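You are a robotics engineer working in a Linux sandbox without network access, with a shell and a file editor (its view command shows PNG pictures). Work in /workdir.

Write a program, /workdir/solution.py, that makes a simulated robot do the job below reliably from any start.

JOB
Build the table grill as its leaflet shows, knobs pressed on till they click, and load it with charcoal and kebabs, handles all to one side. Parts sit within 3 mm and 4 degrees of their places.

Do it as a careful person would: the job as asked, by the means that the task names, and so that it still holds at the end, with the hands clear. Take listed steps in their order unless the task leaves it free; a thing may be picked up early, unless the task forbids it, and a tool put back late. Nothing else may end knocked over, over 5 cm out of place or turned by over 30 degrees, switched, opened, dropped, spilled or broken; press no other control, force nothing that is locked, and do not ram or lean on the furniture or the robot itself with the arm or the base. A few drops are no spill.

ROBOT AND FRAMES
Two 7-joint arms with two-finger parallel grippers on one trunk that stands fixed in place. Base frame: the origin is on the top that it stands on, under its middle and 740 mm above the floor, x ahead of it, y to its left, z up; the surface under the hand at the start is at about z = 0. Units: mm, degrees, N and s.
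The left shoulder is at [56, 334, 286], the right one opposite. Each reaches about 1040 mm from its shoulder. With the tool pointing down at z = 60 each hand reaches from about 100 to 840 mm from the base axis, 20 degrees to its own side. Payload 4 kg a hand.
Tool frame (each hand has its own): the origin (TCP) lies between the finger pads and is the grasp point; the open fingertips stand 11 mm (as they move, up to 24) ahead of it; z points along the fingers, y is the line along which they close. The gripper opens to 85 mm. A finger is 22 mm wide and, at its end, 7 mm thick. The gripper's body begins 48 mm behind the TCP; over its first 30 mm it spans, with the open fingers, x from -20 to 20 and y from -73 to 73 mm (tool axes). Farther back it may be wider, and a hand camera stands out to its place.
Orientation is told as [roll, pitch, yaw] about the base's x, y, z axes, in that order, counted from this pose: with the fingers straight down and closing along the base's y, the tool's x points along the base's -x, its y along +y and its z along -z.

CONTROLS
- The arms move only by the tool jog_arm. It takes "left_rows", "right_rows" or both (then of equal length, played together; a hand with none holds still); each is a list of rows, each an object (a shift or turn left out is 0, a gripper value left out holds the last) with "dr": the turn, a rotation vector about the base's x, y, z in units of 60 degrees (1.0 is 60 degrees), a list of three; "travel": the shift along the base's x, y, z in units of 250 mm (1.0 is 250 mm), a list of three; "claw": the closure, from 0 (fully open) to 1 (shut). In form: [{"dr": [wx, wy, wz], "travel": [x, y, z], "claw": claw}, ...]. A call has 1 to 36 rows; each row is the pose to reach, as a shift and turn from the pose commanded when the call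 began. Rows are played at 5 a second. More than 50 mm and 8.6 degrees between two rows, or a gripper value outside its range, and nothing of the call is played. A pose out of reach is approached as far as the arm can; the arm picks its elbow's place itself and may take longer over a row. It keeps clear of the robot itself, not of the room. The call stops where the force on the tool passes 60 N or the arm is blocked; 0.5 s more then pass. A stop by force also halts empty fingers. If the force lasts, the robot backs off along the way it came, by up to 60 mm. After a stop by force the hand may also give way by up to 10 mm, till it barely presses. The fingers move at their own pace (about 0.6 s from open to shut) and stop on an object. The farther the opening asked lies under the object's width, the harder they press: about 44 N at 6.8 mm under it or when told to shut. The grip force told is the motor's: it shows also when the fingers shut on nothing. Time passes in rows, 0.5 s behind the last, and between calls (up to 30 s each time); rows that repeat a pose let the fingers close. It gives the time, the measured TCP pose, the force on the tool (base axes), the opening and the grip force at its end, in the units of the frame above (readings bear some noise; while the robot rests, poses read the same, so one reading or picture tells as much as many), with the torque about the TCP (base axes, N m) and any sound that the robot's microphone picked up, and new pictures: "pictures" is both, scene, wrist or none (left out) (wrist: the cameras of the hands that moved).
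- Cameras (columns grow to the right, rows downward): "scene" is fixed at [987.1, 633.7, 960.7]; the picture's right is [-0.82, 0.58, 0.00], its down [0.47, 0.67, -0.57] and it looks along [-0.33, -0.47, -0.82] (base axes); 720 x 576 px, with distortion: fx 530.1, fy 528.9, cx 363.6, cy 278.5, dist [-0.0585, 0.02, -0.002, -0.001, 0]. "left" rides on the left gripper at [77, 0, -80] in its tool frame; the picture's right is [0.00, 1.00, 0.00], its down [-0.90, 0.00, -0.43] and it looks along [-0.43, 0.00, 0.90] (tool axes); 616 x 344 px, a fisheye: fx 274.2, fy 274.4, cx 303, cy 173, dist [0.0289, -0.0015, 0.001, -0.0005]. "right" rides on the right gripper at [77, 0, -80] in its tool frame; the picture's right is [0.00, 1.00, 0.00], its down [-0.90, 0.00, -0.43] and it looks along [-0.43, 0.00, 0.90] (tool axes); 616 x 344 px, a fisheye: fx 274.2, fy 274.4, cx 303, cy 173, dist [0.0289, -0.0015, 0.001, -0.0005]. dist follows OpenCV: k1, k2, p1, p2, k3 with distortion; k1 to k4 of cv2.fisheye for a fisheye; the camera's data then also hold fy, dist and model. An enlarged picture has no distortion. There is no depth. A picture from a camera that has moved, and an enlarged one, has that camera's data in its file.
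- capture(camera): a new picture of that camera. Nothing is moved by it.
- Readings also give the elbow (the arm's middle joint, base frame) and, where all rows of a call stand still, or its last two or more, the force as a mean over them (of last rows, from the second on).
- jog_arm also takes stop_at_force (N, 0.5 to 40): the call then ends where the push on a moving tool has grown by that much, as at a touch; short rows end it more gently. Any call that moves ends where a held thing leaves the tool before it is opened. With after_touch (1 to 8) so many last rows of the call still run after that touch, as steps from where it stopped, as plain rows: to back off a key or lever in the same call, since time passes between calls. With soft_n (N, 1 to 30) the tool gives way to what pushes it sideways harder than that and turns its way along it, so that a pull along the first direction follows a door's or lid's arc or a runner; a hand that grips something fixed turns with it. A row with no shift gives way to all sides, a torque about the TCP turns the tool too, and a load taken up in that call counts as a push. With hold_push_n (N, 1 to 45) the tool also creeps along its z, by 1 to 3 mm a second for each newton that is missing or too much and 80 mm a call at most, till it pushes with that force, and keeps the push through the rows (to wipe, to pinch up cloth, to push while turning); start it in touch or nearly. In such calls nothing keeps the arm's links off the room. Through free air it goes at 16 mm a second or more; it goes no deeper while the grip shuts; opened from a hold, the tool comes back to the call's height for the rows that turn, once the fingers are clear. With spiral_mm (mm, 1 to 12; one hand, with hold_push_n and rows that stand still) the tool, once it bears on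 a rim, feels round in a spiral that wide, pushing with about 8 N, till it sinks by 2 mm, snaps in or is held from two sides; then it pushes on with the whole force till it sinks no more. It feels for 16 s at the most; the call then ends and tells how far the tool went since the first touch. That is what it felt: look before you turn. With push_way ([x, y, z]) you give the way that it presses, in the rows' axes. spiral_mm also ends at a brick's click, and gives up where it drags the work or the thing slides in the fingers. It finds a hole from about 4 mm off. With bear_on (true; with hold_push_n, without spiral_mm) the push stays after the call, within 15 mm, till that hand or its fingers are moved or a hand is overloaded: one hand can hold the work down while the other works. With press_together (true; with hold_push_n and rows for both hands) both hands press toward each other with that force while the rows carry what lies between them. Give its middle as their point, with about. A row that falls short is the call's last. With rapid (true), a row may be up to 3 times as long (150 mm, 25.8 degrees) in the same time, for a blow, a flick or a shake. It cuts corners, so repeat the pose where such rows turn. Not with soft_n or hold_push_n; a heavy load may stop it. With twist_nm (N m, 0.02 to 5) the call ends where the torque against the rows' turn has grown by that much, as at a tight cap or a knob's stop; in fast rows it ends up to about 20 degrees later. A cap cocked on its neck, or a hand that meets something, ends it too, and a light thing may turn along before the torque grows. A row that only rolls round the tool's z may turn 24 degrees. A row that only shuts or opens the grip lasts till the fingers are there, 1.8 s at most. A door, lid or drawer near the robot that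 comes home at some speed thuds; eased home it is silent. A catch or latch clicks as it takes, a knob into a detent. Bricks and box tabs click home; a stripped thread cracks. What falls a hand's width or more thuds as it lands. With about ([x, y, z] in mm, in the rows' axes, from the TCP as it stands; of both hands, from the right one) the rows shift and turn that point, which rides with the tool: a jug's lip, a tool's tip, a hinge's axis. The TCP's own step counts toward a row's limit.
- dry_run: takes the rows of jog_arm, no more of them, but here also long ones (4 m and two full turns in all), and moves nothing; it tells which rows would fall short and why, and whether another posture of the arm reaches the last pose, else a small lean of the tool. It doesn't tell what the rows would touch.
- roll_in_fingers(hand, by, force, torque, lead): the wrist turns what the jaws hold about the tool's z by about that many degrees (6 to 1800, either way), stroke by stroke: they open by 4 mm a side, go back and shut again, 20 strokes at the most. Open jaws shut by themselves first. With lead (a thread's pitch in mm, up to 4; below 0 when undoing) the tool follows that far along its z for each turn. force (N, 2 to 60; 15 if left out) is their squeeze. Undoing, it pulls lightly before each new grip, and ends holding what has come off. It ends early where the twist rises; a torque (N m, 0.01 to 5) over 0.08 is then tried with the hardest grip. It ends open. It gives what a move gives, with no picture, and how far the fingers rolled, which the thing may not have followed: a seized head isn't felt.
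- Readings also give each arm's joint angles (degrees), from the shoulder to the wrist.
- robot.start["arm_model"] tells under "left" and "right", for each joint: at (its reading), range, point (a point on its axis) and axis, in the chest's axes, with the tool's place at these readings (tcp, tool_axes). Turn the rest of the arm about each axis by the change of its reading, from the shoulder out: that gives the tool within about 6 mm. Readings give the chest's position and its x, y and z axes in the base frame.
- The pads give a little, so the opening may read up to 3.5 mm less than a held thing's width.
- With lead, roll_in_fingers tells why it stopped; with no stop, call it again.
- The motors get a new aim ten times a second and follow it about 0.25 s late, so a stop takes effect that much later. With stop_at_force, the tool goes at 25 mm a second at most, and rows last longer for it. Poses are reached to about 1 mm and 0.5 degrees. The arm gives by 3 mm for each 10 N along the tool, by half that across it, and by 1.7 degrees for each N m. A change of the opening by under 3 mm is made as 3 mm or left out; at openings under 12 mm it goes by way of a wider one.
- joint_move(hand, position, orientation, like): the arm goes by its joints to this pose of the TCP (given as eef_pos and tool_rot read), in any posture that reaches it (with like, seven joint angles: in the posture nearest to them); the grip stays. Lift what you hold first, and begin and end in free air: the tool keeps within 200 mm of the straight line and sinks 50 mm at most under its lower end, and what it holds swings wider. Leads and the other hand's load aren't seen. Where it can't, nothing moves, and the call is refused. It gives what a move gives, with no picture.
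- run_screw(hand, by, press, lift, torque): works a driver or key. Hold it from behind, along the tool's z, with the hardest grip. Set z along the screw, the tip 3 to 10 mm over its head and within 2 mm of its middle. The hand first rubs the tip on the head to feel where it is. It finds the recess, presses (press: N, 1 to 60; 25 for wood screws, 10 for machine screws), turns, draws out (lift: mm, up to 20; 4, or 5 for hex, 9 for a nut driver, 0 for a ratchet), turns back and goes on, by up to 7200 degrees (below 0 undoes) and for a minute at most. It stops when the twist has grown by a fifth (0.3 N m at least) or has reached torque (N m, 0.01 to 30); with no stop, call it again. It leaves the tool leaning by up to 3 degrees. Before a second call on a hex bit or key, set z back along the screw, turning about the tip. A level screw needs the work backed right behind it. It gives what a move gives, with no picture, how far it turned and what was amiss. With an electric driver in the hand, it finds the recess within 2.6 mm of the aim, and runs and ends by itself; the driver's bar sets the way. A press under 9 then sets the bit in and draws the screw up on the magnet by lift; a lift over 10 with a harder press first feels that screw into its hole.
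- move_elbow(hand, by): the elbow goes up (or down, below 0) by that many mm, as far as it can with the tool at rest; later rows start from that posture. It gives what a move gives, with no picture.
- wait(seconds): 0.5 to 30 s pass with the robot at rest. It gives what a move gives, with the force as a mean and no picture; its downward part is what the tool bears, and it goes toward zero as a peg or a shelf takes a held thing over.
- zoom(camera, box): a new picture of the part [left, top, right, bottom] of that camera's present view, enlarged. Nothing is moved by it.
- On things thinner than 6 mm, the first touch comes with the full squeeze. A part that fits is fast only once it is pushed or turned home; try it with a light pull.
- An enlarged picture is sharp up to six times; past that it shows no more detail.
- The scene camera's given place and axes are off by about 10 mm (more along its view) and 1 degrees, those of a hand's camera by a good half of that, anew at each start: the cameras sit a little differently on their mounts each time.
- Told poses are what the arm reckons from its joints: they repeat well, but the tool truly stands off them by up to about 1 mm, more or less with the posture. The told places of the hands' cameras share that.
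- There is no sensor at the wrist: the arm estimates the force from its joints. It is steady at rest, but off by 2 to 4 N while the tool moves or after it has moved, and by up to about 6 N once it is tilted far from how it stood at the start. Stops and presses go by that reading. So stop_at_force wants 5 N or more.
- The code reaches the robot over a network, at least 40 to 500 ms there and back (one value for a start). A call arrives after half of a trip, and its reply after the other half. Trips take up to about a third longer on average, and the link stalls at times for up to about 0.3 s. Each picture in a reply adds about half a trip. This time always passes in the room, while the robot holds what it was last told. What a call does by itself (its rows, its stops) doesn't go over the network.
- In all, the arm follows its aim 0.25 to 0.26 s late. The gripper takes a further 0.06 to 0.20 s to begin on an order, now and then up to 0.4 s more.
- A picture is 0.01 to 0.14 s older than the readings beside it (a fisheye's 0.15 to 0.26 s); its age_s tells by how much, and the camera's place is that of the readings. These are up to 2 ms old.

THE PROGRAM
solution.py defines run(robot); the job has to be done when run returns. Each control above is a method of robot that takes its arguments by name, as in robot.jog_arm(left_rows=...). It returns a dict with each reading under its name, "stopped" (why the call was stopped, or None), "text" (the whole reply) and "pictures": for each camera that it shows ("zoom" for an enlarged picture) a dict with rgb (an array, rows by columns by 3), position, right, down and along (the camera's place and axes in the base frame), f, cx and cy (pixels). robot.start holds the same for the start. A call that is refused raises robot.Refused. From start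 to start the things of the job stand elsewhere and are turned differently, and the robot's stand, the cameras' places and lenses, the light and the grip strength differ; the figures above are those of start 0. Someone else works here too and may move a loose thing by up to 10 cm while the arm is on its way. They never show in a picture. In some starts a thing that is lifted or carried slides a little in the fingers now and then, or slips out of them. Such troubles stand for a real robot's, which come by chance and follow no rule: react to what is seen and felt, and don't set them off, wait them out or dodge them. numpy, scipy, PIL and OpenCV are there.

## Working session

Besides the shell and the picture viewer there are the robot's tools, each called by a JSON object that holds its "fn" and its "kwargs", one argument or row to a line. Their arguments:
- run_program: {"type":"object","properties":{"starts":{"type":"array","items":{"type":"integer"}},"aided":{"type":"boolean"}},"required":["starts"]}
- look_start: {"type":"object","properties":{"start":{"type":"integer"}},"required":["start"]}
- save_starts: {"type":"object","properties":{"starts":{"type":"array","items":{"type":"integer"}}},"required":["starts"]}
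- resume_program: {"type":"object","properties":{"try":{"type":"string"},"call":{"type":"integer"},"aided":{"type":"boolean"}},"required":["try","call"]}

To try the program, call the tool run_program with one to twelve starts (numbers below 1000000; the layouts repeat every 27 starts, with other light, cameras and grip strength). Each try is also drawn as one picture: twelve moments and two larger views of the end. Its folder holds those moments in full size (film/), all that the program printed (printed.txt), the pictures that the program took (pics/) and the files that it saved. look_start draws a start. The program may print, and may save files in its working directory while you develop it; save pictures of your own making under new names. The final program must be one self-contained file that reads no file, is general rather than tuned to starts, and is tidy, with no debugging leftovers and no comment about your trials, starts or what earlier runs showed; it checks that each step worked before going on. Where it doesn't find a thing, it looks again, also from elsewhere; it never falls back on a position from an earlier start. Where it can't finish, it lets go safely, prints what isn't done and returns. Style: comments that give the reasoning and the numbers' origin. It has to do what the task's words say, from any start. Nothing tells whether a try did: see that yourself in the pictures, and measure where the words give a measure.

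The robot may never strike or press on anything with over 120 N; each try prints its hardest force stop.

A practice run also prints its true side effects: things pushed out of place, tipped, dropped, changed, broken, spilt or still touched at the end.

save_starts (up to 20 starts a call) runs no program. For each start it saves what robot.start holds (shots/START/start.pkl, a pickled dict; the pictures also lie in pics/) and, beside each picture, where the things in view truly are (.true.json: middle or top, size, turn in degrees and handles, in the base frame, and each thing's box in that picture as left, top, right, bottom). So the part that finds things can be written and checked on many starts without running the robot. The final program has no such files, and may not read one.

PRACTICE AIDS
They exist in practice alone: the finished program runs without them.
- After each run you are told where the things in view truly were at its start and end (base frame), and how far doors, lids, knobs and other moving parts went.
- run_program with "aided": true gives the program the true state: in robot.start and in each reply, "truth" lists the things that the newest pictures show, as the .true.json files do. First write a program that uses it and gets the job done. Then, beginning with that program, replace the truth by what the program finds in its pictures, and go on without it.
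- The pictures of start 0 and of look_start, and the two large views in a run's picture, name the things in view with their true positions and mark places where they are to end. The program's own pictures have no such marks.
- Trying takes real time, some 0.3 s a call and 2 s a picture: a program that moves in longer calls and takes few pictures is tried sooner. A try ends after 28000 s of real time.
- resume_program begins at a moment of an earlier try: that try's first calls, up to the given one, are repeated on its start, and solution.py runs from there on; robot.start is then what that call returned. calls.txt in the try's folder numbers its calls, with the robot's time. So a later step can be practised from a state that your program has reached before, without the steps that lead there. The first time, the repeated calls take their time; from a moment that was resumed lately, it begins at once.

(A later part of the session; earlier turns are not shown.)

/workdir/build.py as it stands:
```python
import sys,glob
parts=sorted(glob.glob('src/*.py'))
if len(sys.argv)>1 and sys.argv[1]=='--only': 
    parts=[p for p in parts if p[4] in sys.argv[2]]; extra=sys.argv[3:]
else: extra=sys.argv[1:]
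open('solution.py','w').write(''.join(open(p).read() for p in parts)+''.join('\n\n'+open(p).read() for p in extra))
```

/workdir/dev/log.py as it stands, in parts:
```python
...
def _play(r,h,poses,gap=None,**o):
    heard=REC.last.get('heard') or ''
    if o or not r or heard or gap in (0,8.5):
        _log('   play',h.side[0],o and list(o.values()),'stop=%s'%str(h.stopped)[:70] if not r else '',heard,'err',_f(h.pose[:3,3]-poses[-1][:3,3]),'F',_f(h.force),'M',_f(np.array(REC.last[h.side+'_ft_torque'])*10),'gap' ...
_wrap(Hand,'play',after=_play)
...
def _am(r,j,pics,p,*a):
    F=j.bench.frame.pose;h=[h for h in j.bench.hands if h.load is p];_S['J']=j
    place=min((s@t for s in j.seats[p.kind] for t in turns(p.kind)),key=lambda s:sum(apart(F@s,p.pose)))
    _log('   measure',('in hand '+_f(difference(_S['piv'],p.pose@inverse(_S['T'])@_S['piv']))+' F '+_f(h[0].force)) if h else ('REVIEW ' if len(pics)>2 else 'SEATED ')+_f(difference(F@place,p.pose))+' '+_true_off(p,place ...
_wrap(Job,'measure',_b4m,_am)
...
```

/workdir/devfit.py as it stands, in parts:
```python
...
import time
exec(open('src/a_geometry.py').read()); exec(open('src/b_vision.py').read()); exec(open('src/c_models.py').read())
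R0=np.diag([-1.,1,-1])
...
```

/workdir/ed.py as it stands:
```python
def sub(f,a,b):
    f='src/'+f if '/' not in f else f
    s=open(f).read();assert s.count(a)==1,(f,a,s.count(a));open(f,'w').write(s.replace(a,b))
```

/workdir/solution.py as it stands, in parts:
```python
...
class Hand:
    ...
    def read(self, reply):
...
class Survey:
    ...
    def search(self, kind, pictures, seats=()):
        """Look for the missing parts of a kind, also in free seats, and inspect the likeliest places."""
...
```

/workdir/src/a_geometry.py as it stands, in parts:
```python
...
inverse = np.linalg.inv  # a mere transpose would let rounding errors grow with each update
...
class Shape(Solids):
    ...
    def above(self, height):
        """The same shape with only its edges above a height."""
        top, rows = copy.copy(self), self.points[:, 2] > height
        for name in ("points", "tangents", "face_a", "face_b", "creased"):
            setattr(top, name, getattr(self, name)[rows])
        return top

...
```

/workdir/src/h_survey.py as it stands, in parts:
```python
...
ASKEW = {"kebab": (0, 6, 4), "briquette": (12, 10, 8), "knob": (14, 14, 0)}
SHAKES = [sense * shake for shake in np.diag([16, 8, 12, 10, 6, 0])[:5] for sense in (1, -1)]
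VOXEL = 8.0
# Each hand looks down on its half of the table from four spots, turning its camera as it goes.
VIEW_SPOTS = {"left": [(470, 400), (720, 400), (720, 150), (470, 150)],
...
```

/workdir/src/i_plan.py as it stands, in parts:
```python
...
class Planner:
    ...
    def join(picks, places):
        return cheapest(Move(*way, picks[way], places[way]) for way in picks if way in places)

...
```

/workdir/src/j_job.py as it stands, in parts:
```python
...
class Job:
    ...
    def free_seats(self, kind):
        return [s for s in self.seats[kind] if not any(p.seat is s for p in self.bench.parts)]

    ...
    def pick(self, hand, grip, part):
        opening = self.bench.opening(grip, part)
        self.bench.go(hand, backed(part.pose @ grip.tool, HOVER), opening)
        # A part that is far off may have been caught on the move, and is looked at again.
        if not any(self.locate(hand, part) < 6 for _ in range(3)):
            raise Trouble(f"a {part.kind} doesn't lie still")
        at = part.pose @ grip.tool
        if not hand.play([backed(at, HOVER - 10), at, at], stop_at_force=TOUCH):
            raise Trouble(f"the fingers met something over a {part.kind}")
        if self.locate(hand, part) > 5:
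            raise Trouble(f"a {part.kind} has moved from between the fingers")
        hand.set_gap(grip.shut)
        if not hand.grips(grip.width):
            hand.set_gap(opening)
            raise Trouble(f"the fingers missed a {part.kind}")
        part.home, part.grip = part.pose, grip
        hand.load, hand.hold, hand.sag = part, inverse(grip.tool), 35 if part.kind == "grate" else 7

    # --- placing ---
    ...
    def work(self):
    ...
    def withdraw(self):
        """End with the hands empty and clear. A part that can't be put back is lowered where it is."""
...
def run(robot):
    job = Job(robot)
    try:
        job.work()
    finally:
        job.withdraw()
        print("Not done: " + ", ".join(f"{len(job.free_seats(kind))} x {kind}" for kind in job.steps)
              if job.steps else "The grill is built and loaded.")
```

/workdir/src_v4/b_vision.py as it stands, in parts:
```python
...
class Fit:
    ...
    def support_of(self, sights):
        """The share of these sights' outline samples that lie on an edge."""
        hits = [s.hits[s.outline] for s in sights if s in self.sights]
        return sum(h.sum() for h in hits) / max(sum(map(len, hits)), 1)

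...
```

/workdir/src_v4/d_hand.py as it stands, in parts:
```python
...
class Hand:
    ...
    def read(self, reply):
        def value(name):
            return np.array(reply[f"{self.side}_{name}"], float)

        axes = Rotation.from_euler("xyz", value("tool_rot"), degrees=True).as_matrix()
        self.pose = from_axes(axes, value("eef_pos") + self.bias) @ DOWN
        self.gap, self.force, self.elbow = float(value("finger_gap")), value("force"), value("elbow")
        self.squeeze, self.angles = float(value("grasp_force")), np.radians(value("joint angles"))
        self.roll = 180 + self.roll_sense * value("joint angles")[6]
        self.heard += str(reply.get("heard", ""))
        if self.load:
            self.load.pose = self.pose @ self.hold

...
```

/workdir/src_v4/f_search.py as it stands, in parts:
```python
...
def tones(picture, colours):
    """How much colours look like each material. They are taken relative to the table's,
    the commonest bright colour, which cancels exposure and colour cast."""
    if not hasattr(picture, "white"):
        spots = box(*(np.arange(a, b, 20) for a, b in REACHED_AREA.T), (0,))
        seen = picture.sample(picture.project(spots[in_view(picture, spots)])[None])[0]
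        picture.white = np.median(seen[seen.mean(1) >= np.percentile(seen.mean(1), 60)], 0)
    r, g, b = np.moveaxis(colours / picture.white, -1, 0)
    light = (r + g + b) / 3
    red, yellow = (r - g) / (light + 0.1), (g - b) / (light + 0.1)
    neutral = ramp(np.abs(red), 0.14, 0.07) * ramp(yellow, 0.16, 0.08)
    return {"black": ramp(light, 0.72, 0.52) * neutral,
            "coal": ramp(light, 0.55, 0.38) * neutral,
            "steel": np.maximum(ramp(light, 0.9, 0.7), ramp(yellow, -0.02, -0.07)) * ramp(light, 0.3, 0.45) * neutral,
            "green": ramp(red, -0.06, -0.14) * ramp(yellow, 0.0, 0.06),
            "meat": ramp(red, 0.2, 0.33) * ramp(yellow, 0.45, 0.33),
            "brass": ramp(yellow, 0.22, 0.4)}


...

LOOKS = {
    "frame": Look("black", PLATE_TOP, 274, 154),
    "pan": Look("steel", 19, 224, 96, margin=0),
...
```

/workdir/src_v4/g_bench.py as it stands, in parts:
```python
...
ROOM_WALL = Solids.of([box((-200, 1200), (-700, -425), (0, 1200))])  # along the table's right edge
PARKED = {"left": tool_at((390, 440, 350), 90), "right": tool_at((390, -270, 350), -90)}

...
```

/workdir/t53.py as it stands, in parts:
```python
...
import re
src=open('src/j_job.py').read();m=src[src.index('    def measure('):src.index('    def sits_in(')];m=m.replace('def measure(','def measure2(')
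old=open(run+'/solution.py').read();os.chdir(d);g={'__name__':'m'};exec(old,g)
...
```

```bash
cd /workdir && for r in 017_start8 018_start17 018_start8 024_start19 028_start54 030_start66 034_start44; do echo "== $r"; grep -A40 "PICK \(long\|short\) wall" runs/$r/dev.log | grep "left the tool\|~.*wall\|inspect.*wall" | grep -A4 "TROUBLE" | cut -c1-130 | head -8; done; grep -l "wall" runs/03[2-6]*/printed.txt
```

```text
== 017_start8
112 TROUBLE in drive the left arm was stopped: stopped in row 4 (left hand): the held thing left the tool; the commanded pose is n
137       ~ long grill wall [628.0 106.0 176.0 90.0 0.0]
140       ~ long grill wall [630.0 109.0 172.0 90.0 1.0]
141       ~ long grill wall [630.0 109.0 63.0 90.0 0.0]
151       ~ long grill wall [500.0 109.0 176.0 -90.0 0.0]
== 018_start17
149 TROUBLE in drive the right arm was stopped: stopped in row 4 (right hand): the held thing left the tool; the commanded pose is
177       ~ short grill wall [600.0 -224.0 55.0 86.0 0.0]
177       ~ short grill wall [568.0 2.0 204.0 -147.0 42.0]
178       ~ short grill wall [539.0 222.0 195.0 0.0 0.0]
179       ~ short grill wall [538.0 222.0 175.0 0.0 0.0]
== 018_start8
104 TROUBLE in drive the right arm was stopped: stopped in row 13 (right hand): the held thing left the tool; the commanded pose i
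105       ~ long grill wall [426.0 -176.0 21.0 91.0 104.0]
== 024_start19
274 TROUBLE in drive the right arm was stopped in row 4 (right hand): the held thing left the tool; the commanded pose is now the 
306 inspect True short wall [531.2 17.1 10.0 | 76.5 0.0] -> [523.9 10.0 19.9 | 76.3 5.3] 0.60/81 0.73/103 0.71/75 tone 0.81 merits
351 inspect True short wall [663.7 -252.5 10.0 | 87.4 0.0] -> [655.8 -253.3 11.2 | 88.4 5.6] 0.77/142 0.96/142 0.88/142 tone 0.94 
357       ~ short grill wall [453.0 -46.0 169.0 -14.0 0.0]
360       ~ short grill wall [451.0 -47.0 172.0 -14.0 0.0]
== 028_start54
167 TROUBLE in drive the right arm was stopped in row 4 (right hand): the held thing left the tool; the commanded pose is now the 
199 inspect True short wall [625.7 -159.0 10.0 | 105.3 0.0] -> [625.9 -159.4 10.4 | 105.6 0.2] 0.80/142 0.98/142 0.80/142 tone 0.9
205       ~ short grill wall [532.0 -24.0 176.0 4.0 0.0]
208       ~ short grill wall [532.0 -25.0 172.0 4.0 0.0]
209       ~ short grill wall [532.0 -25.0 63.0 4.0 0.0]
== 030_start66
 89 TROUBLE in drive the left arm was stopped in row 4 (left hand): the held thing left the tool; the commanded pose is now the me
119 inspect True long wall [555.8 -207.7 10.0 | 89.4 0.0] -> [556.2 -207.6 10.0 | 89.3 0.2] 0.98/243 0.90/242 1.00/203 across 0.98
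127       ~ long grill wall [515.0 -210.0 195.0 89.0 0.0]
128       ~ long grill wall [629.0 104.0 176.0 91.0 0.0]
131       ~ long grill wall [628.0 102.0 172.0 91.0 0.0]
--
142 TROUBLE in drive the right arm was stopped in row 4 (right hand): the held thing left the tool; the commanded pose is now the 
143       ~ long grill wall [476.0 -203.0 17.0 89.0 111.0]
== 034_start44
124 TROUBLE in drive the right arm was stopped in row 4 (right hand): the held thing left the tool; the commanded pose is now the 
155 inspect True short wall [593.9 -227.4 10.0 | 85.1 0.0] -> [603.0 -228.3 10.7 | 85.5 5.7] 0.98/142 0.80/142 0.97/142 across 0.9
161       ~ short grill wall [538.0 222.0 177.0 -179.0 0.0]
164       ~ short grill wall [539.0 221.0 171.0 -180.0 0.0]
165       ~ short grill wall [540.0 222.0 63.0 -180.0 0.0]
runs/033_start12/printed.txt
runs/035_start75/printed.txt
runs/035_start76/printed.txt
runs/035_start77/printed.txt
runs/036_start78/printed.txt
runs/036_start79/printed.txt
```

```bash
cd /workdir && python build.py && cat > lint.py <<'EOF'
import ast,collections,re
src=open('solution.py').read();t=ast.parse(src)
load=collections.Counter()
for n in ast.walk(t):
    if isinstance(n,ast.Name) and isinstance(n.ctx,ast.Load): load[n.id]+=1
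    if isinstance(n,ast.Attribute) and isinstance(n.ctx,ast.Load): load[n.attr]+=1
for n in ast.walk(t):
    if isinstance(n,(ast.FunctionDef,ast.ClassDef)) and not load[n.name] and not n.name.startswith('__'): print('unused def',n.name)
    if isinstance(n,ast.Name) and isinstance(n.ctx,ast.Store) and not load[n.id] and n.id!='_': print('unused name',n.id,n.lineno)
    if isinstance(n,ast.Attribute) and isinstance(n.ctx,ast.Store) and not load[n.attr]: print('unused attr',n.attr,n.lineno)
    if isinstance(n,ast.alias) and not load[(n.asname or n.name)]: print('unused import',n.name)
    if isinstance(n,ast.FunctionDef):
        used={m.id for m in ast.walk(n) if isinstance(m,ast.Name) and isinstance(m.ctx,ast.Load)}
        for a in n.args.args:
            if a.arg not in used and a.arg not in('self','_'): print('unused arg',n.name,a.arg)
        for m in ast.walk(n):
            if isinstance(m,ast.Name) and isinstance(m.ctx,ast.Store) and m.id not in used and m.id!='_': print('unused local',n.name,m.id)
for i,l in enumerate(src.splitlines(),1):
    if len(l)>120: print('long',i,len(l))
    if re.search(r'(#|""").*\b(trial|start \d|earlier run|debug|TODO|tuned|seed)',l,re.I): print('word',i,l)
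print(len(src.splitlines()),'lines')
EOF
python lint.py; grep -n "open(\|print(" solution.py
```

```text
unused def run
unused attr force 694
2112 lines
2087:                print("Trouble:", str(trouble).split(";")[0])
2111:        print("Not done: " + ", ".join(f"{len(job.free_seats(kind))} x {kind}" for kind in job.steps)
```

```bash
cd /workdir && cat > t82.py <<'EOF'
import re,glob,numpy as np
norm=[]
for f in sorted(glob.glob('runs/0[2-4]*/dev.log')):
    kind=None;drop=False;gap=None
    for l in open(f):
        m=re.search(r'PICK (.*?) (left|right) (\[.*?\])',l)
        if m: kind=m[1];gap=None;P=m[3];T=None
        if kind!='kebab': continue
        m=re.search(r'inspect True kebab.*-> (\[.*?\])',l)
        if m: drop=True
        m=re.search(r'play . .*gap ([\d.]+) G (\d+)',l)
        if m and gap is None and float(m[1])<16: gap=(float(m[1]),int(m[2]))
        m=re.search(r'measure SEATED.*',l)
        if m:
            t=re.search(r'tilt (\S+)',l);t=t and t[1]
            if (t and t not in('0','1','0.0','1.0')) or (gap and gap[0]<12.6) or (drop and not P.endswith(' 0.0]')): print(f[5:-8],l[:4],'drop',drop,P,gap,'tilt',t)
            elif gap: norm.append(gap)
norm=np.array(norm);print(len(norm),np.percentile(norm,[0,5,50,95,100],axis=0))
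EOF
python t82.py
```

```text
029_start56 934  drop True [657.3 408.4 5.7 | -0.4 0.2] (13.3, 22) tilt 0
029_start56 1001 drop True [648.1 278.4 1.7 | 1.3 0.2] (13.3, 21) tilt 0
035_start73 611  drop True [685.5 431.1 5.8 | -2.5 10.0] (13.1, 22) tilt 0
036_start74 651  drop True [660.9 388.8 5.6 | -8.7 10.0] (13.2, 16) tilt 0
036_start77 647  drop True [695.5 324.7 5.6 | 3.4 0.3] (13.3, 18) tilt 0
036_start79 662  drop True [662.3 373.4 5.7 | -1.4 0.0] (13.3, 16) tilt 90
038_start83 424  drop True [693.2 390.7 5.8 | 4.3 0.4] (13.2, 18) tilt 0
038_start88 394  drop True [699.1 387.7 6.5 | -6.9 10.0] (13.3, 18) tilt 0
041_start103 383  drop True [749.3 477.1 5.4 | -1.3 0.5] (13.3, 22) tilt None
192 [[12.7  13.  ]
 [13.1  15.  ]
 [13.2  19.  ]
 [13.3  23.45]
 [13.3  26.  ]]
```

```bash
cd /workdir && cat > /tmp/e.py <<'EOF'
from ed import sub
sub('d_hand.py','''        self.gap, self.force, self.elbow = float(value("finger_gap")), value("force"), value("elbow")
        self.squeeze, self.angles = float(value("grasp_force")), np.radians(value("joint angles"))
''','''        self.gap, self.squeeze = float(value("finger_gap")), float(value("grasp_force"))
        self.elbow, self.angles = value("elbow"), np.radians(value("joint angles"))
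''')
sub('j_job.py','''        job.work()
    finally:
        job.withdraw()
        print("Not done: " + ", ".join(f"{len(job.free_seats(kind))} x {kind}" for kind in job.steps)
              if job.steps else "The grill is built and loaded.")''','''        job.work()
    except Exception as error:  # whatever it is, the hands still have to let go safely
        print("Stopped by an error:", repr(error))
    job.withdraw()
    print("Not done: " + ", ".join(f"{len(job.free_seats(kind))} x {kind}" for kind in job.steps)
          if job.steps else "The grill is built and loaded.")''')
sub('b_vision.py','''        """The share of these sights' outline samples that lie on an edge."""
''','''        """The share of these sights' outline samples that lie on an edge. It is near 1 for a
        thing that is there, less where it blends in, and chance edges give up to about 0.4."""
''')
sub('g_bench.py','''PARKED = {''','''# High and to its own side, a hand is out of the other's way and the scene camera's view of the grill.
PARKED = {''')
sub('f_search.py','''LOOKS = {
''','''# The sizes are the models'; each height is that of what shows most from above.
LOOKS = {
''')
sub('f_search.py','''    the commonest bright colour, which cancels exposure and colour cast."""''','''    the commonest bright colour, which cancels exposure and colour cast. Each ramp lies
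    between a material's colour and the nearest other one."""''')
sub('h_survey.py','''SHAKES = [''','''# Twists that take a fit off a wrong, parallel edge: about the spacing of a grate's bars, or a rim's height.
SHAKES = [''')
sub('h_survey.py','''VOXEL = 8.0
''','''VOXEL = 8.0  # a third of the grate's height
''')
sub('j_job.py','''        hand.load, hand.hold, hand.sag = part, inverse(grip.tool), 35 if part.kind == "grate" else 7
''','''        # Held by one rim, the grate may droop by 20 degrees over its width of 96 mm.
        hand.load, hand.hold, hand.sag = part, inverse(grip.tool), 35 if part.kind == "grate" else 7
''')
EOF
PYTHONPATH=. python /tmp/e.py && sed -i "s/_f(h.force)/_f(REC.last[h.side+'_force'])/; s/_f(h\[0\].force)/_f(REC.last.get(h[0].side+'_force',[]))/" dev/log.py && grep -c "\.force" dev/log.py; python build.py && python lint.py
```

```text
0
unused def run
2119 lines
```

{"fn": "run_program", "kwargs": {
  "starts": [106,107,108,109,110,111]
}}

```text
start 106: the program ran to its end; ended at 942 s after 373 calls; force stops 0; side effects: none; picture: runs/042_start106/film.png
truly, at the start (base frame, mm): black grill frame middle [539.0, 91.0, 60.0], turned 92.0 degrees; steel ash pan middle [762.0, -242.0, 10.0], turned 90.0 degrees; iron coal grate middle [471.0, 378.0, 13.0], turned 92.0 degrees; long grill wall middle [580.0, -201.0, 55.0], turned 91.0 degrees; short grill wall middle [664.0, -200.0, 55.0], turned 91.0 degrees; long grill wall middle [538.0, -202.0, 55.0], turned 91.0 degrees; short grill wall middle [622.0, -201.0, 55.0], turned 91.0 degrees; charcoal briquette middle [785.0, -7.0, 14.0], turned -169.0 degrees; charcoal briquette middle [693.0, 15.0, 14.0], turned -100.0 degrees; charcoal briquette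 middle [672.0, 111.0, 14.0], turned -168.0 degrees; charcoal briquette middle [755.0, 130.0, 14.0], turned -39.0 degrees; charcoal briquette middle [801.0, 227.0, 14.0], turned 95.0 degrees; seekh kebab middle [709.0, 330.0, 16.0], turned 96.0 degrees; seekh kebab middle [703.0, 386.0, 16.0], turned 96.0 degrees; seekh kebab middle [697.0, 441.0, 16.0], turned 96.0 degrees; seekh kebab middle [691.0, 497.0, 16.0], turned 96.0 degrees
truly, at the end (base frame, mm): black grill frame middle [539.0, 91.0, 60.0], turned 92.0 degrees; steel ash pan middle [539.0, 91.0, 28.0], turned 92.0 degrees; iron coal grate middle [539.0, 91.0, 45.0], turned -88.0 degrees; long grill wall middle [604.0, 93.0, 63.0], turned 92.0 degrees; short grill wall middle [543.0, -34.0, 63.0], turned -178.0 degrees; long grill wall middle [474.0, 89.0, 63.0], turned -88.0 degrees; short grill wall middle [533.0, 216.0, 63.0], turned 2.0 degrees; charcoal briquette middle [538.0, 92.0, 56.0], turned -88.0 degrees; charcoal briquette middle [536.0, 175.0, 56.0], turned 92.0 degrees; charcoal briquette middle [543.0, 8.0, 56.0], turned 92.0 degrees; charcoal briquette middle [540.0, 49.0, 56.0], turned -88.0 degrees; charcoal briquette middle [537.0, 133.0, 56.0], turned -88.0 degrees; seekh kebab middle [560.0, 68.0, 98.0], turned 92.0 degrees; seekh kebab middle [562.0, 17.0, 98.0], turned 91.0 degrees; seekh kebab middle [555.0, 167.0, 98.0], turned 92.0 degrees; seekh kebab middle [558.0, 117.0, 98.0], turned 92.0 degrees
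The grill is built and loaded.

start 107: the program ran to its end; ended at 1269 s after 536 calls; force stops 0; side effects: none; picture: runs/042_start107/film.png
truly, at the start (base frame, mm): black grill frame middle [519.0, 67.0, 60.0], turned 89.0 degrees; steel ash pan middle [762.0, -307.0, 10.0], turned 84.0 degrees; iron coal grate middle [472.0, 407.0, 13.0], turned -80.0 degrees; long grill wall middle [573.0, -212.0, 55.0], turned 90.0 degrees; short grill wall middle [657.0, -212.0, 55.0], turned 90.0 degrees; long grill wall middle [531.0, -212.0, 55.0], turned 90.0 degrees; short grill wall middle [615.0, -212.0, 55.0], turned 90.0 degrees; charcoal briquette middle [725.0, -146.0, 14.0], turned -60.0 degrees; charcoal briquette middle [804.0, -76.0, 14.0], turned 169.0 degrees; charcoal briquette middle [710.0, 233.0, 14.0], turned 70.0 degrees; charcoal briquette middle [781.0, 101.0, 14.0], turned 72.0 degrees; charcoal briquette middle [777.0, 205.0, 14.0], turned 180.0 degrees; seekh kebab middle [686.0, 320.0, 16.0], turned 87.0 degrees; seekh kebab middle [689.0, 376.0, 16.0], turned 87.0 degrees; seekh kebab middle [692.0, 432.0, 16.0], turned 87.0 degrees; seekh kebab middle [695.0, 488.0, 16.0], turned 87.0 degrees
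truly, at the end (base frame, mm): black grill frame middle [519.0, 67.0, 60.0], turned 89.0 degrees; steel ash pan middle [519.0, 67.0, 28.0], turned 89.0 degrees; iron coal grate middle [518.0, 68.0, 45.0], turned 89.0 degrees; long grill wall middle [584.0, 66.0, 63.0], turned 89.0 degrees; short grill wall middle [516.0, -58.0, 63.0], turned 179.0 degrees; long grill wall middle [454.0, 69.0, 63.0], turned -91.0 degrees; short grill wall middle [521.0, 192.0, 63.0], turned 179.0 degrees; charcoal briquette middle [520.0, 111.0, 56.0], turned 89.0 degrees; charcoal briquette middle [520.0, 152.0, 56.0], turned -91.0 degrees; charcoal briquette middle [518.0, 26.0, 56.0], turned 89.0 degrees; charcoal briquette middle [519.0, 68.0, 56.0], turned -91.0 degrees; charcoal briquette middle [518.0, -17.0, 56.0], turned 89.0 degrees; seekh kebab middle [539.0, 92.0, 98.0], turned 88.0 degrees; seekh kebab middle [537.0, -7.0, 98.0], turned 89.0 degrees; seekh kebab middle [540.0, 142.0, 98.0], turned 89.0 degrees; seekh kebab middle [538.0, 42.0, 98.0], turned 89.0 degrees
Trouble: the right arm was stopped in row 4 (right hand): the held thing left the tool
Trouble: the right arm was stopped in row 4 (right hand): the held thing left the tool
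Trouble: the left arm was stopped in row 4 (left hand): the held thing left the tool
Trouble: the right arm was stopped in row 5 (right hand): the held thing left the tool
The grill is built and loaded.

start 108: the program ran to its end; ended at 1466 s after 615 calls; force stops 0; side effects: none; picture: runs/042_start108/film.png
truly, at the start (base frame, mm): black grill frame middle [524.0, 100.0, 60.0], turned 94.0 degrees; steel ash pan middle [761.0, -270.0, 10.0], turned 88.0 degrees; iron coal grate middle [460.0, 417.0, 13.0], turned 78.0 degrees; long grill wall middle [547.0, -181.0, 55.0], turned 106.0 degrees; short grill wall middle [628.0, -158.0, 55.0], turned 106.0 degrees; long grill wall middle [507.0, -192.0, 55.0], turned 106.0 degrees; short grill wall middle [588.0, -170.0, 55.0], turned 106.0 degrees; charcoal briquette middle [805.0, -66.0, 14.0], turned -49.0 degrees; charcoal briquette middle [724.0, -65.0, 14.0], turned -52.0 degrees; charcoal briquette middle [781.0, 94.0, 14.0], turned -36.0 degrees; charcoal briquette middle [662.0, 40.0, 14.0], turned -80.0 degrees; charcoal briquette middle [800.0, 182.0, 14.0], turned -27.0 degrees; seekh kebab middle [699.0, 337.0, 16.0], turned 86.0 degrees; seekh kebab middle [702.0, 393.0, 16.0], turned 86.0 degrees; seekh kebab middle [706.0, 449.0, 16.0], turned 86.0 degrees; seekh kebab middle [710.0, 505.0, 16.0], turned 86.0 degrees
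truly, at the end (base frame, mm): black grill frame middle [524.0, 100.0, 60.0], turned 94.0 degrees; steel ash pan middle [524.0, 99.0, 28.0], turned 94.0 degrees; iron coal grate middle [524.0, 100.0, 45.0], turned -86.0 degrees; long grill wall middle [459.0, 95.0, 63.0], turned -86.0 degrees; short grill wall middle [533.0, -25.0, 63.0], turned -176.0 degrees; long grill wall middle [588.0, 105.0, 63.0], turned 94.0 degrees; short grill wall middle [515.0, 224.0, 63.0], turned 4.0 degrees; charcoal briquette middle [527.0, 58.0, 56.0], turned 94.0 degrees; charcoal briquette middle [517.0, 183.0, 56.0], turned 94.0 degrees; charcoal briquette middle [523.0, 100.0, 56.0], turned -86.0 degrees; charcoal briquette middle [523.0, 141.0, 56.0], turned -86.0 degrees; charcoal briquette middle [529.0, 16.0, 56.0], turned -85.0 degrees; seekh kebab middle [699.0, 337.0, 16.0], turned 86.0 degrees; seekh kebab middle [702.0, 393.0, 16.0], turned 86.0 degrees; seekh kebab middle [706.0, 449.0, 16.0], turned 86.0 degrees; seekh kebab middle [710.0, 505.0, 16.0], turned 86.0 degrees
Trouble: the right arm was stopped in row 4 (right hand): the held thing left the tool
Trouble: no hand can bring a briquette to its place
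Trouble: no hand can bring a briquette to its place
Trouble: no hand can bring a briquette to its place
Trouble: no hand can bring a briquette to its place
Trouble: no hand can bring a briquette to its place
Trouble: no hand can bring a briquette to its place
Trouble: no hand can bring a briquette to its place
Not done: 1 x briquette, 4 x kebab

start 109: the program ran to its end; ended at 849 s after 398 calls; force stops 0; side effects: none; picture: runs/042_start109/film.png
truly, at the start (base frame, mm): black grill frame middle [552.0, 88.0, 60.0], turned 91.0 degrees; steel ash pan middle [733.0, -227.0, 10.0], turned 116.0 degrees; iron coal grate middle [471.0, 393.0, 13.0], turned 100.0 degrees; long grill wall middle [463.0, -226.0, 55.0], turned 91.0 degrees; short grill wall middle [547.0, -224.0, 55.0], turned 91.0 degrees; long grill wall middle [421.0, -226.0, 55.0], turned 91.0 degrees; short grill wall middle [505.0, -225.0, 55.0], turned 91.0 degrees; charcoal briquette middle [784.0, -59.0, 14.0], turned 8.0 degrees; charcoal briquette middle [742.0, 17.0, 14.0], turned 88.0 degrees; charcoal briquette middle [782.0, 97.0, 14.0], turned 76.0 degrees; charcoal briquette middle [691.0, 168.0, 14.0], turned -146.0 degrees; charcoal briquette middle [765.0, 185.0, 14.0], turned 161.0 degrees; seekh kebab middle [704.0, 285.0, 16.0], turned 92.0 degrees; seekh kebab middle [701.0, 341.0, 16.0], turned 92.0 degrees; seekh kebab middle [699.0, 397.0, 16.0], turned 92.0 degrees; seekh kebab middle [697.0, 453.0, 16.0], turned 92.0 degrees
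truly, at the end (base frame, mm): black grill frame middle [552.0, 88.0, 60.0], turned 91.0 degrees; steel ash pan middle [553.0, 88.0, 28.0], turned -89.0 degrees; iron coal grate middle [552.0, 88.0, 45.0], turned -89.0 degrees; long grill wall middle [617.0, 89.0, 63.0], turned 91.0 degrees; short grill wall middle [554.0, -37.0, 63.0], turned -179.0 degrees; long grill wall middle [487.0, 86.0, 63.0], turned -89.0 degrees; short grill wall middle [550.0, 213.0, 63.0], turned 1.0 degrees; charcoal briquette middle [553.0, 88.0, 56.0], turned 91.0 degrees; charcoal briquette middle [554.0, 4.0, 56.0], turned 91.0 degrees; charcoal briquette middle [552.0, 46.0, 56.0], turned -89.0 degrees; charcoal briquette middle [552.0, 172.0, 56.0], turned 91.0 degrees; charcoal briquette middle [552.0, 130.0, 56.0], turned -89.0 degrees; seekh kebab middle [571.0, 113.0, 98.0], turned 90.0 degrees; seekh kebab middle [571.0, 163.0, 98.0], turned 90.0 degrees; seekh kebab middle [573.0, 13.0, 98.0], turned 91.0 degrees; seekh kebab middle [573.0, 63.0, 98.0], turned 91.0 degrees
Trouble: a pan isn't where it was
The grill is built and loaded.

start 110: the program ran to its end; ended at 1234 s after 486 calls; force stops 0; side effects: none; picture: runs/042_start110/film.png
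truly, at the start (base frame, mm): black grill frame middle [524.0, 92.0, 60.0], turned 97.0 degrees; steel ash pan middle [754.0, -222.0, 10.0], turned -83.0 degrees; iron coal grate middle [432.0, 405.0, 13.0], turned 86.0 degrees; long grill wall middle [558.0, -266.0, 55.0], turned 96.0 degrees; short grill wall middle [642.0, -257.0, 55.0], turned 96.0 degrees; long grill wall middle [516.0, -271.0, 55.0], turned 96.0 degrees; short grill wall middle [600.0, -261.0, 55.0], turned 96.0 degrees; charcoal briquette middle [602.0, -102.0, 14.0], turned -99.0 degrees; charcoal briquette middle [666.0, 32.0, 14.0], turned 90.0 degrees; charcoal briquette middle [726.0, 213.0, 14.0], turned -8.0 degrees; charcoal briquette middle [709.0, 109.0, 14.0], turned -164.0 degrees; charcoal briquette middle [790.0, 183.0, 14.0], turned -12.0 degrees; seekh kebab middle [698.0, 336.0, 16.0], turned 92.0 degrees; seekh kebab middle [696.0, 392.0, 16.0], turned 92.0 degrees; seekh kebab middle [694.0, 448.0, 16.0], turned 92.0 degrees; seekh kebab middle [692.0, 504.0, 16.0], turned 92.0 degrees
truly, at the end (base frame, mm): black grill frame middle [524.0, 92.0, 60.0], turned 97.0 degrees; steel ash pan middle [524.0, 92.0, 28.0], turned -83.0 degrees; iron coal grate middle [525.0, 92.0, 45.0], turned 97.0 degrees; long grill wall middle [588.0, 100.0, 63.0], turned -83.0 degrees; short grill wall middle [539.0, -32.0, 63.0], turned -173.0 degrees; long grill wall middle [460.0, 84.0, 63.0], turned -83.0 degrees; short grill wall middle [510.0, 216.0, 63.0], turned -173.0 degrees; charcoal briquette middle [528.0, 50.0, 56.0], turned -83.0 degrees; charcoal briquette middle [525.0, 93.0, 56.0], turned -83.0 degrees; charcoal briquette middle [515.0, 175.0, 56.0], turned 97.0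 degrees; charcoal briquette middle [519.0, 134.0, 56.0], turned 97.0 degrees; charcoal briquette middle [534.0, 8.0, 56.0], turned -83.0 degrees; seekh kebab middle [541.0, 119.0, 98.0], turned 97.0 degrees; seekh kebab middle [537.0, 169.0, 98.0], turned 96.0 degrees; seekh kebab middle [555.0, 19.0, 98.0], turned 97.0 degrees; seekh kebab middle [545.0, 69.0, 98.0], turned 97.0 degrees
Trouble: a grate isn't where it was
Trouble: a kebab has moved from between the fingers
The grill is built and loaded.

start 111: the program ran to its end; ended at 813 s after 361 calls; force stops 0; side effects: none; picture: runs/042_start111/film.png
truly, at the start (base frame, mm): black grill frame middle [496.0, 108.0, 60.0], turned -91.0 degrees; steel ash pan middle [777.0, -234.0, 10.0], turned 89.0 degrees; iron coal grate middle [371.0, 387.0, 13.0], turned 168.0 degrees; long grill wall middle [547.0, -205.0, 55.0], turned 97.0 degrees; short grill wall middle [630.0, -194.0, 55.0], turned 97.0 degrees; long grill wall middle [505.0, -210.0, 55.0], turned 97.0 degrees; short grill wall middle [588.0, -200.0, 55.0], turned 97.0 degrees; charcoal briquette middle [762.0, -71.0, 14.0], turned -19.0 degrees; charcoal briquette middle [693.0, 60.0, 14.0], turned 36.0 degrees; charcoal briquette middle [774.0, 39.0, 14.0], turned 117.0 degrees; charcoal briquette middle [717.0, 223.0, 14.0], turned 116.0 degrees; charcoal briquette middle [786.0, 122.0, 14.0], turned -76.0 degrees; seekh kebab middle [697.0, 319.0, 16.0], turned 99.0 degrees; seekh kebab middle [688.0, 374.0, 16.0], turned 99.0 degrees; seekh kebab middle [680.0, 429.0, 16.0], turned 99.0 degrees; seekh kebab middle [671.0, 485.0, 16.0], turned 99.0 degrees
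truly, at the end (base frame, mm): black grill frame middle [496.0, 108.0, 60.0], turned -91.0 degrees; steel ash pan middle [496.0, 108.0, 28.0], turned 89.0 degrees; iron coal grate middle [496.0, 108.0, 45.0], turned -91.0 degrees; long grill wall middle [562.0, 108.0, 63.0], turned -91.0 degrees; short grill wall middle [494.0, -16.0, 63.0], turned 179.0 degrees; long grill wall middle [431.0, 110.0, 63.0], turned -91.0 degrees; short grill wall middle [498.0, 234.0, 63.0], turned 179.0 degrees; charcoal briquette middle [497.0, 193.0, 56.0], turned 89.0 degrees; charcoal briquette middle [495.0, 66.0, 56.0], turned -91.0 degrees; charcoal briquette middle [497.0, 151.0, 56.0], turned -91.0 degrees; charcoal briquette middle [495.0, 25.0, 56.0], turned 89.0 degrees; charcoal briquette middle [497.0, 109.0, 56.0], turned 89.0 degrees; seekh kebab middle [518.0, 133.0, 98.0], turned 89.0 degrees; seekh kebab middle [518.0, 183.0, 98.0], turned 89.0 degrees; seekh kebab middle [515.0, 33.0, 98.0], turned 89.0 degrees; seekh kebab middle [516.0, 84.0, 98.0], turned 89.0 degrees
The grill is built and loaded.
```

```bash
cd /workdir; ls runs/042_start108 runs/042_start108/film; ls runs/042_start108/pics | wc -l; wc -l runs/042_start108/calls.txt; sed -n '318,420p' runs/042_start108/calls.txt | cut -c1-60 | paste - - - | column -t -s$'\t' | cut -c1-190; cat resume.sh
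```

```text
runs/042_start108:
calls.txt
film
film.png
pics
printed.txt
solution.py

runs/042_start108/film:
00_0s.png
01_45s.png
02_94s.png
03_151s.png
04_236s.png
05_337s.png
06_525s.png
07_730s.png
08_952s.png
09_1120s.png
10_1311s.png
11_1466s.png
556
615 runs/042_start108/calls.txt
#!/bin/bash
# resume.sh RUN CALL : build a solution that replays the recorded calls, then goes on live
python build.py dev/log.py dev/trace.py && sed -i "s#^REPLAY=None#REPLAY=('/workdir/runs/$1/trace.pkl',$2)#" solution.pybash: column: command not found
```

View /workdir/runs/042_start108/film.png

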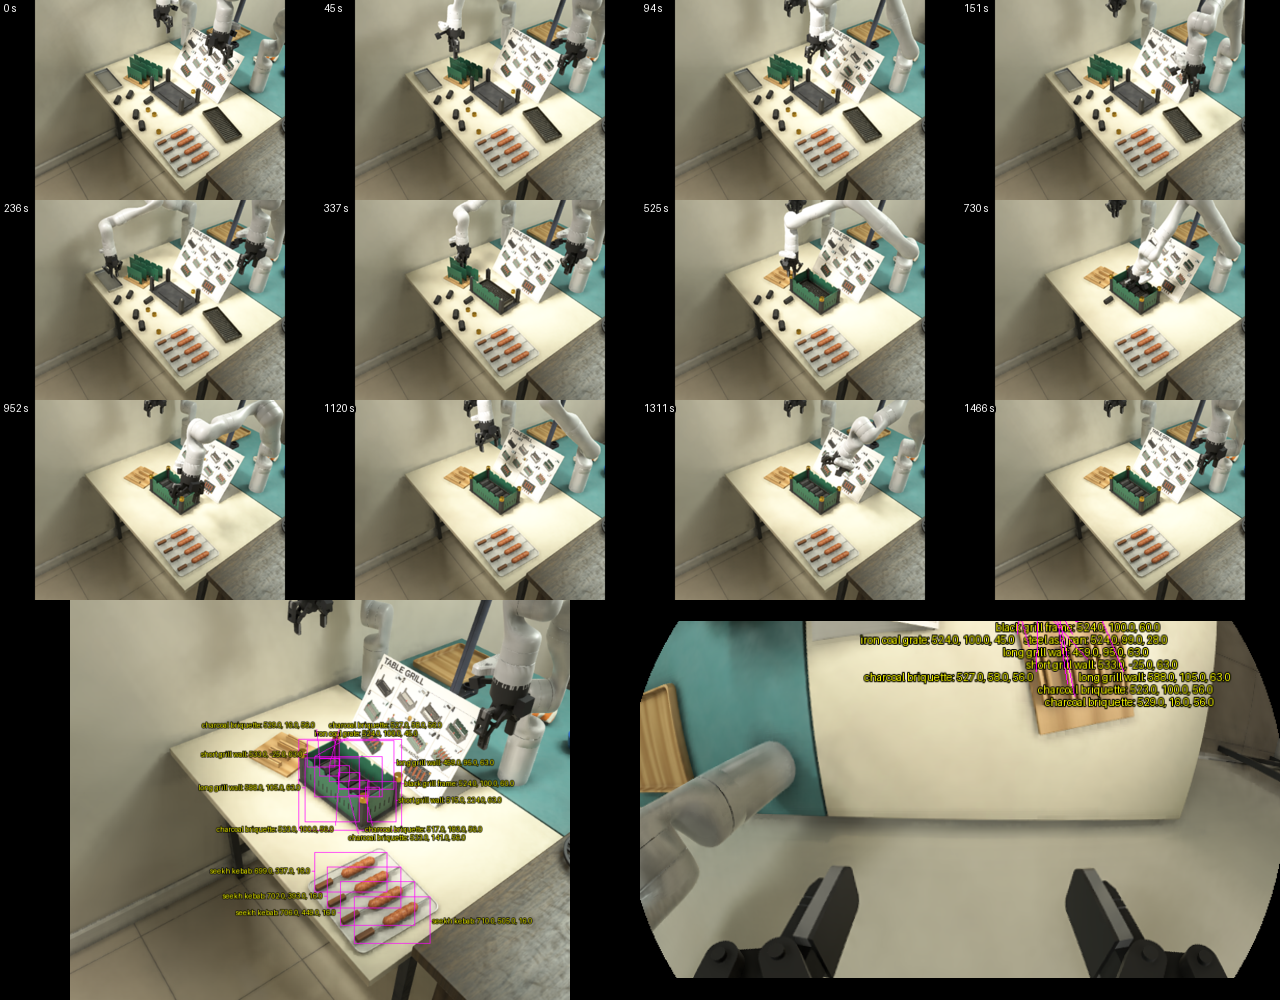

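```bash
cd /workdir && sed -n '330,440p' runs/042_start108/calls.txt | cut -c1-44 | paste - - - - | cut -c1-190; python build.py dev/log.py dev/trace.py
```

```text
330 765.4 s jog_arm	331 770.7 s jog_arm	332 777.8 s jog_arm	333 779.3 s jog_arm
334 780.5 s jog_arm	335 785.2 s jog_arm	336 785.3 s zoom	337 788.8 s jog_arm
338 788.9 s zoom	339 790.7 s jog_arm	340 794.9 s jog_arm	341 795.1 s zoom
342 795.4 s zoom	343 797.0 s jog_arm	344 804.7 s jog_arm	345 805.9 s jog_arm
346 807.2 s jog_arm	347 807.4 s zoom	348 807.6 s zoom	349 811.9 s jog_arm
350 812.0 s zoom	351 812.3 s capture	352 820.4 s jog_arm	353 822.0 s jog_arm
354 822.2 s zoom	355 822.5 s capture	356 825.4 s jog_arm	357 825.5 s zoom
358 825.8 s capture	359 831.7 s jog_arm	360 832.8 s jog_arm	361 838.1 s jog_arm
362 838.3 s capture	363 841.7 s jog_arm	364 841.9 s capture	365 849.8 s jog_arm
366 849.9 s capture	367 853.3 s jog_arm	368 853.5 s capture	369 856.9 s jog_arm
370 862.2 s jog_arm	371 862.4 s capture	372 866.2 s jog_arm	373 866.4 s capture
374 874.1 s jog_arm	375 874.2 s capture	376 877.6 s jog_arm	377 877.8 s capture
378 881.0 s jog_arm	379 881.2 s zoom	380 891.9 s jog_arm	381 892.1 s zoom
382 892.4 s capture	383 900.4 s jog_arm	384 904.1 s jog_arm	385 904.3 s zoom
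386 904.6 s capture	387 908.8 s jog_arm	388 909.0 s zoom	389 909.3 s capture
390 916.2 s jog_arm	391 916.4 s zoom	392 916.7 s capture	393 924.7 s jog_arm
394 926.4 s jog_arm	395 926.6 s zoom	396 926.9 s capture	397 929.8 s jog_arm
398 930.0 s zoom	399 930.2 s capture	400 936.2 s jog_arm	401 937.2 s jog_arm
402 944.2 s jog_arm	403 944.4 s capture	404 951.9 s jog_arm	405 952.0 s capture
406 955.2 s jog_arm	407 955.4 s capture	408 959.0 s jog_arm	409 959.2 s capture
410 963.7 s jog_arm	411 970.2 s jog_arm	412 970.4 s capture	413 977.7 s jog_arm
414 977.8 s capture	415 981.0 s jog_arm	416 981.2 s capture	417 984.8 s jog_arm
418 985.0 s capture	419 989.4 s jog_arm	420 989.6 s zoom	421 1000.0 s jog_arm
422 1000.2 s zoom	423 1000.5 s capture	424 1007.1 s jog_arm	425 1007.3 s zoom
426 1007.6 s capture	427 1011.0 s jog_arm	428 1011.2 s zoom	429 1011.4 s capture
430 1017.5 s jog_arm	431 1017.6 s zoom	432 1017.9 s capture	433 1026.0 s jog_arm
434 1027.6 s jog_arm	435 1027.8 s zoom	436 1028.1 s capture	437 1031.0 s jog_arm
438 1031.2 s zoom	439 1031.4 s capture	440 1037.4 s jog_arm	
```

{"fn": "run_program", "kwargs": {
  "starts": [108],
  "aided": true
}}

```text
start 108: the program ran to its end; ended at 1263 s after 507 calls; force stops 0; side effects: none; picture: runs/043_start108/film.png
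truly, at the start (base frame, mm): black grill frame middle [524.0, 100.0, 60.0], turned 94.0 degrees; steel ash pan middle [761.0, -270.0, 10.0], turned 88.0 degrees; iron coal grate middle [460.0, 417.0, 13.0], turned 78.0 degrees; long grill wall middle [547.0, -181.0, 55.0], turned 106.0 degrees; short grill wall middle [628.0, -158.0, 55.0], turned 106.0 degrees; long grill wall middle [507.0, -192.0, 55.0], turned 106.0 degrees; short grill wall middle [588.0, -170.0, 55.0], turned 106.0 degrees; charcoal briquette middle [805.0, -66.0, 14.0], turned -49.0 degrees; charcoal briquette middle [724.0, -65.0, 14.0], turned -52.0 degrees; charcoal briquette middle [781.0, 94.0, 14.0], turned -36.0 degrees; charcoal briquette middle [662.0, 40.0, 14.0], turned -80.0 degrees; charcoal briquette middle [800.0, 182.0, 14.0], turned -27.0 degrees; seekh kebab middle [699.0, 337.0, 16.0], turned 86.0 degrees; seekh kebab middle [702.0, 393.0, 16.0], turned 86.0 degrees; seekh kebab middle [706.0, 449.0, 16.0], turned 86.0 degrees; seekh kebab middle [710.0, 505.0, 16.0], turned 86.0 degrees
truly, at the end (base frame, mm): black grill frame middle [524.0, 100.0, 60.0], turned 94.0 degrees; steel ash pan middle [524.0, 100.0, 28.0], turned 94.0 degrees; iron coal grate middle [523.0, 100.0, 45.0], turned -85.0 degrees; long grill wall middle [459.0, 95.0, 63.0], turned -86.0 degrees; short grill wall middle [533.0, -25.0, 63.0], turned -176.0 degrees; long grill wall middle [589.0, 104.0, 63.0], turned 94.0 degrees; short grill wall middle [514.0, 225.0, 63.0], turned 4.0 degrees; charcoal briquette middle [520.0, 141.0, 56.0], turned 94.0 degrees; charcoal briquette middle [525.0, 58.0, 56.0], turned -86.0 degrees; charcoal briquette middle [522.0, 99.0, 56.0], turned -86.0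 degrees; charcoal briquette middle [518.0, 184.0, 56.0], turned -86.0 degrees; charcoal briquette middle [528.0, 15.0, 56.0], turned -86.0 degrees; seekh kebab middle [545.0, 77.0, 98.0], turned 94.0 degrees; seekh kebab middle [537.0, 177.0, 98.0], turned 94.0 degrees; seekh kebab middle [549.0, 27.0, 98.0], turned 94.0 degrees; seekh kebab middle [541.0, 126.0, 98.0], turned 94.0 degrees
Trouble: the left arm was stopped in row 10 (left hand): the held thing left the tool
Trouble: a knob isn't where it was
Trouble: a knob isn't where it was
The grill is built and loaded.
real 1700 s, cpu 247 s, 507 calls
```

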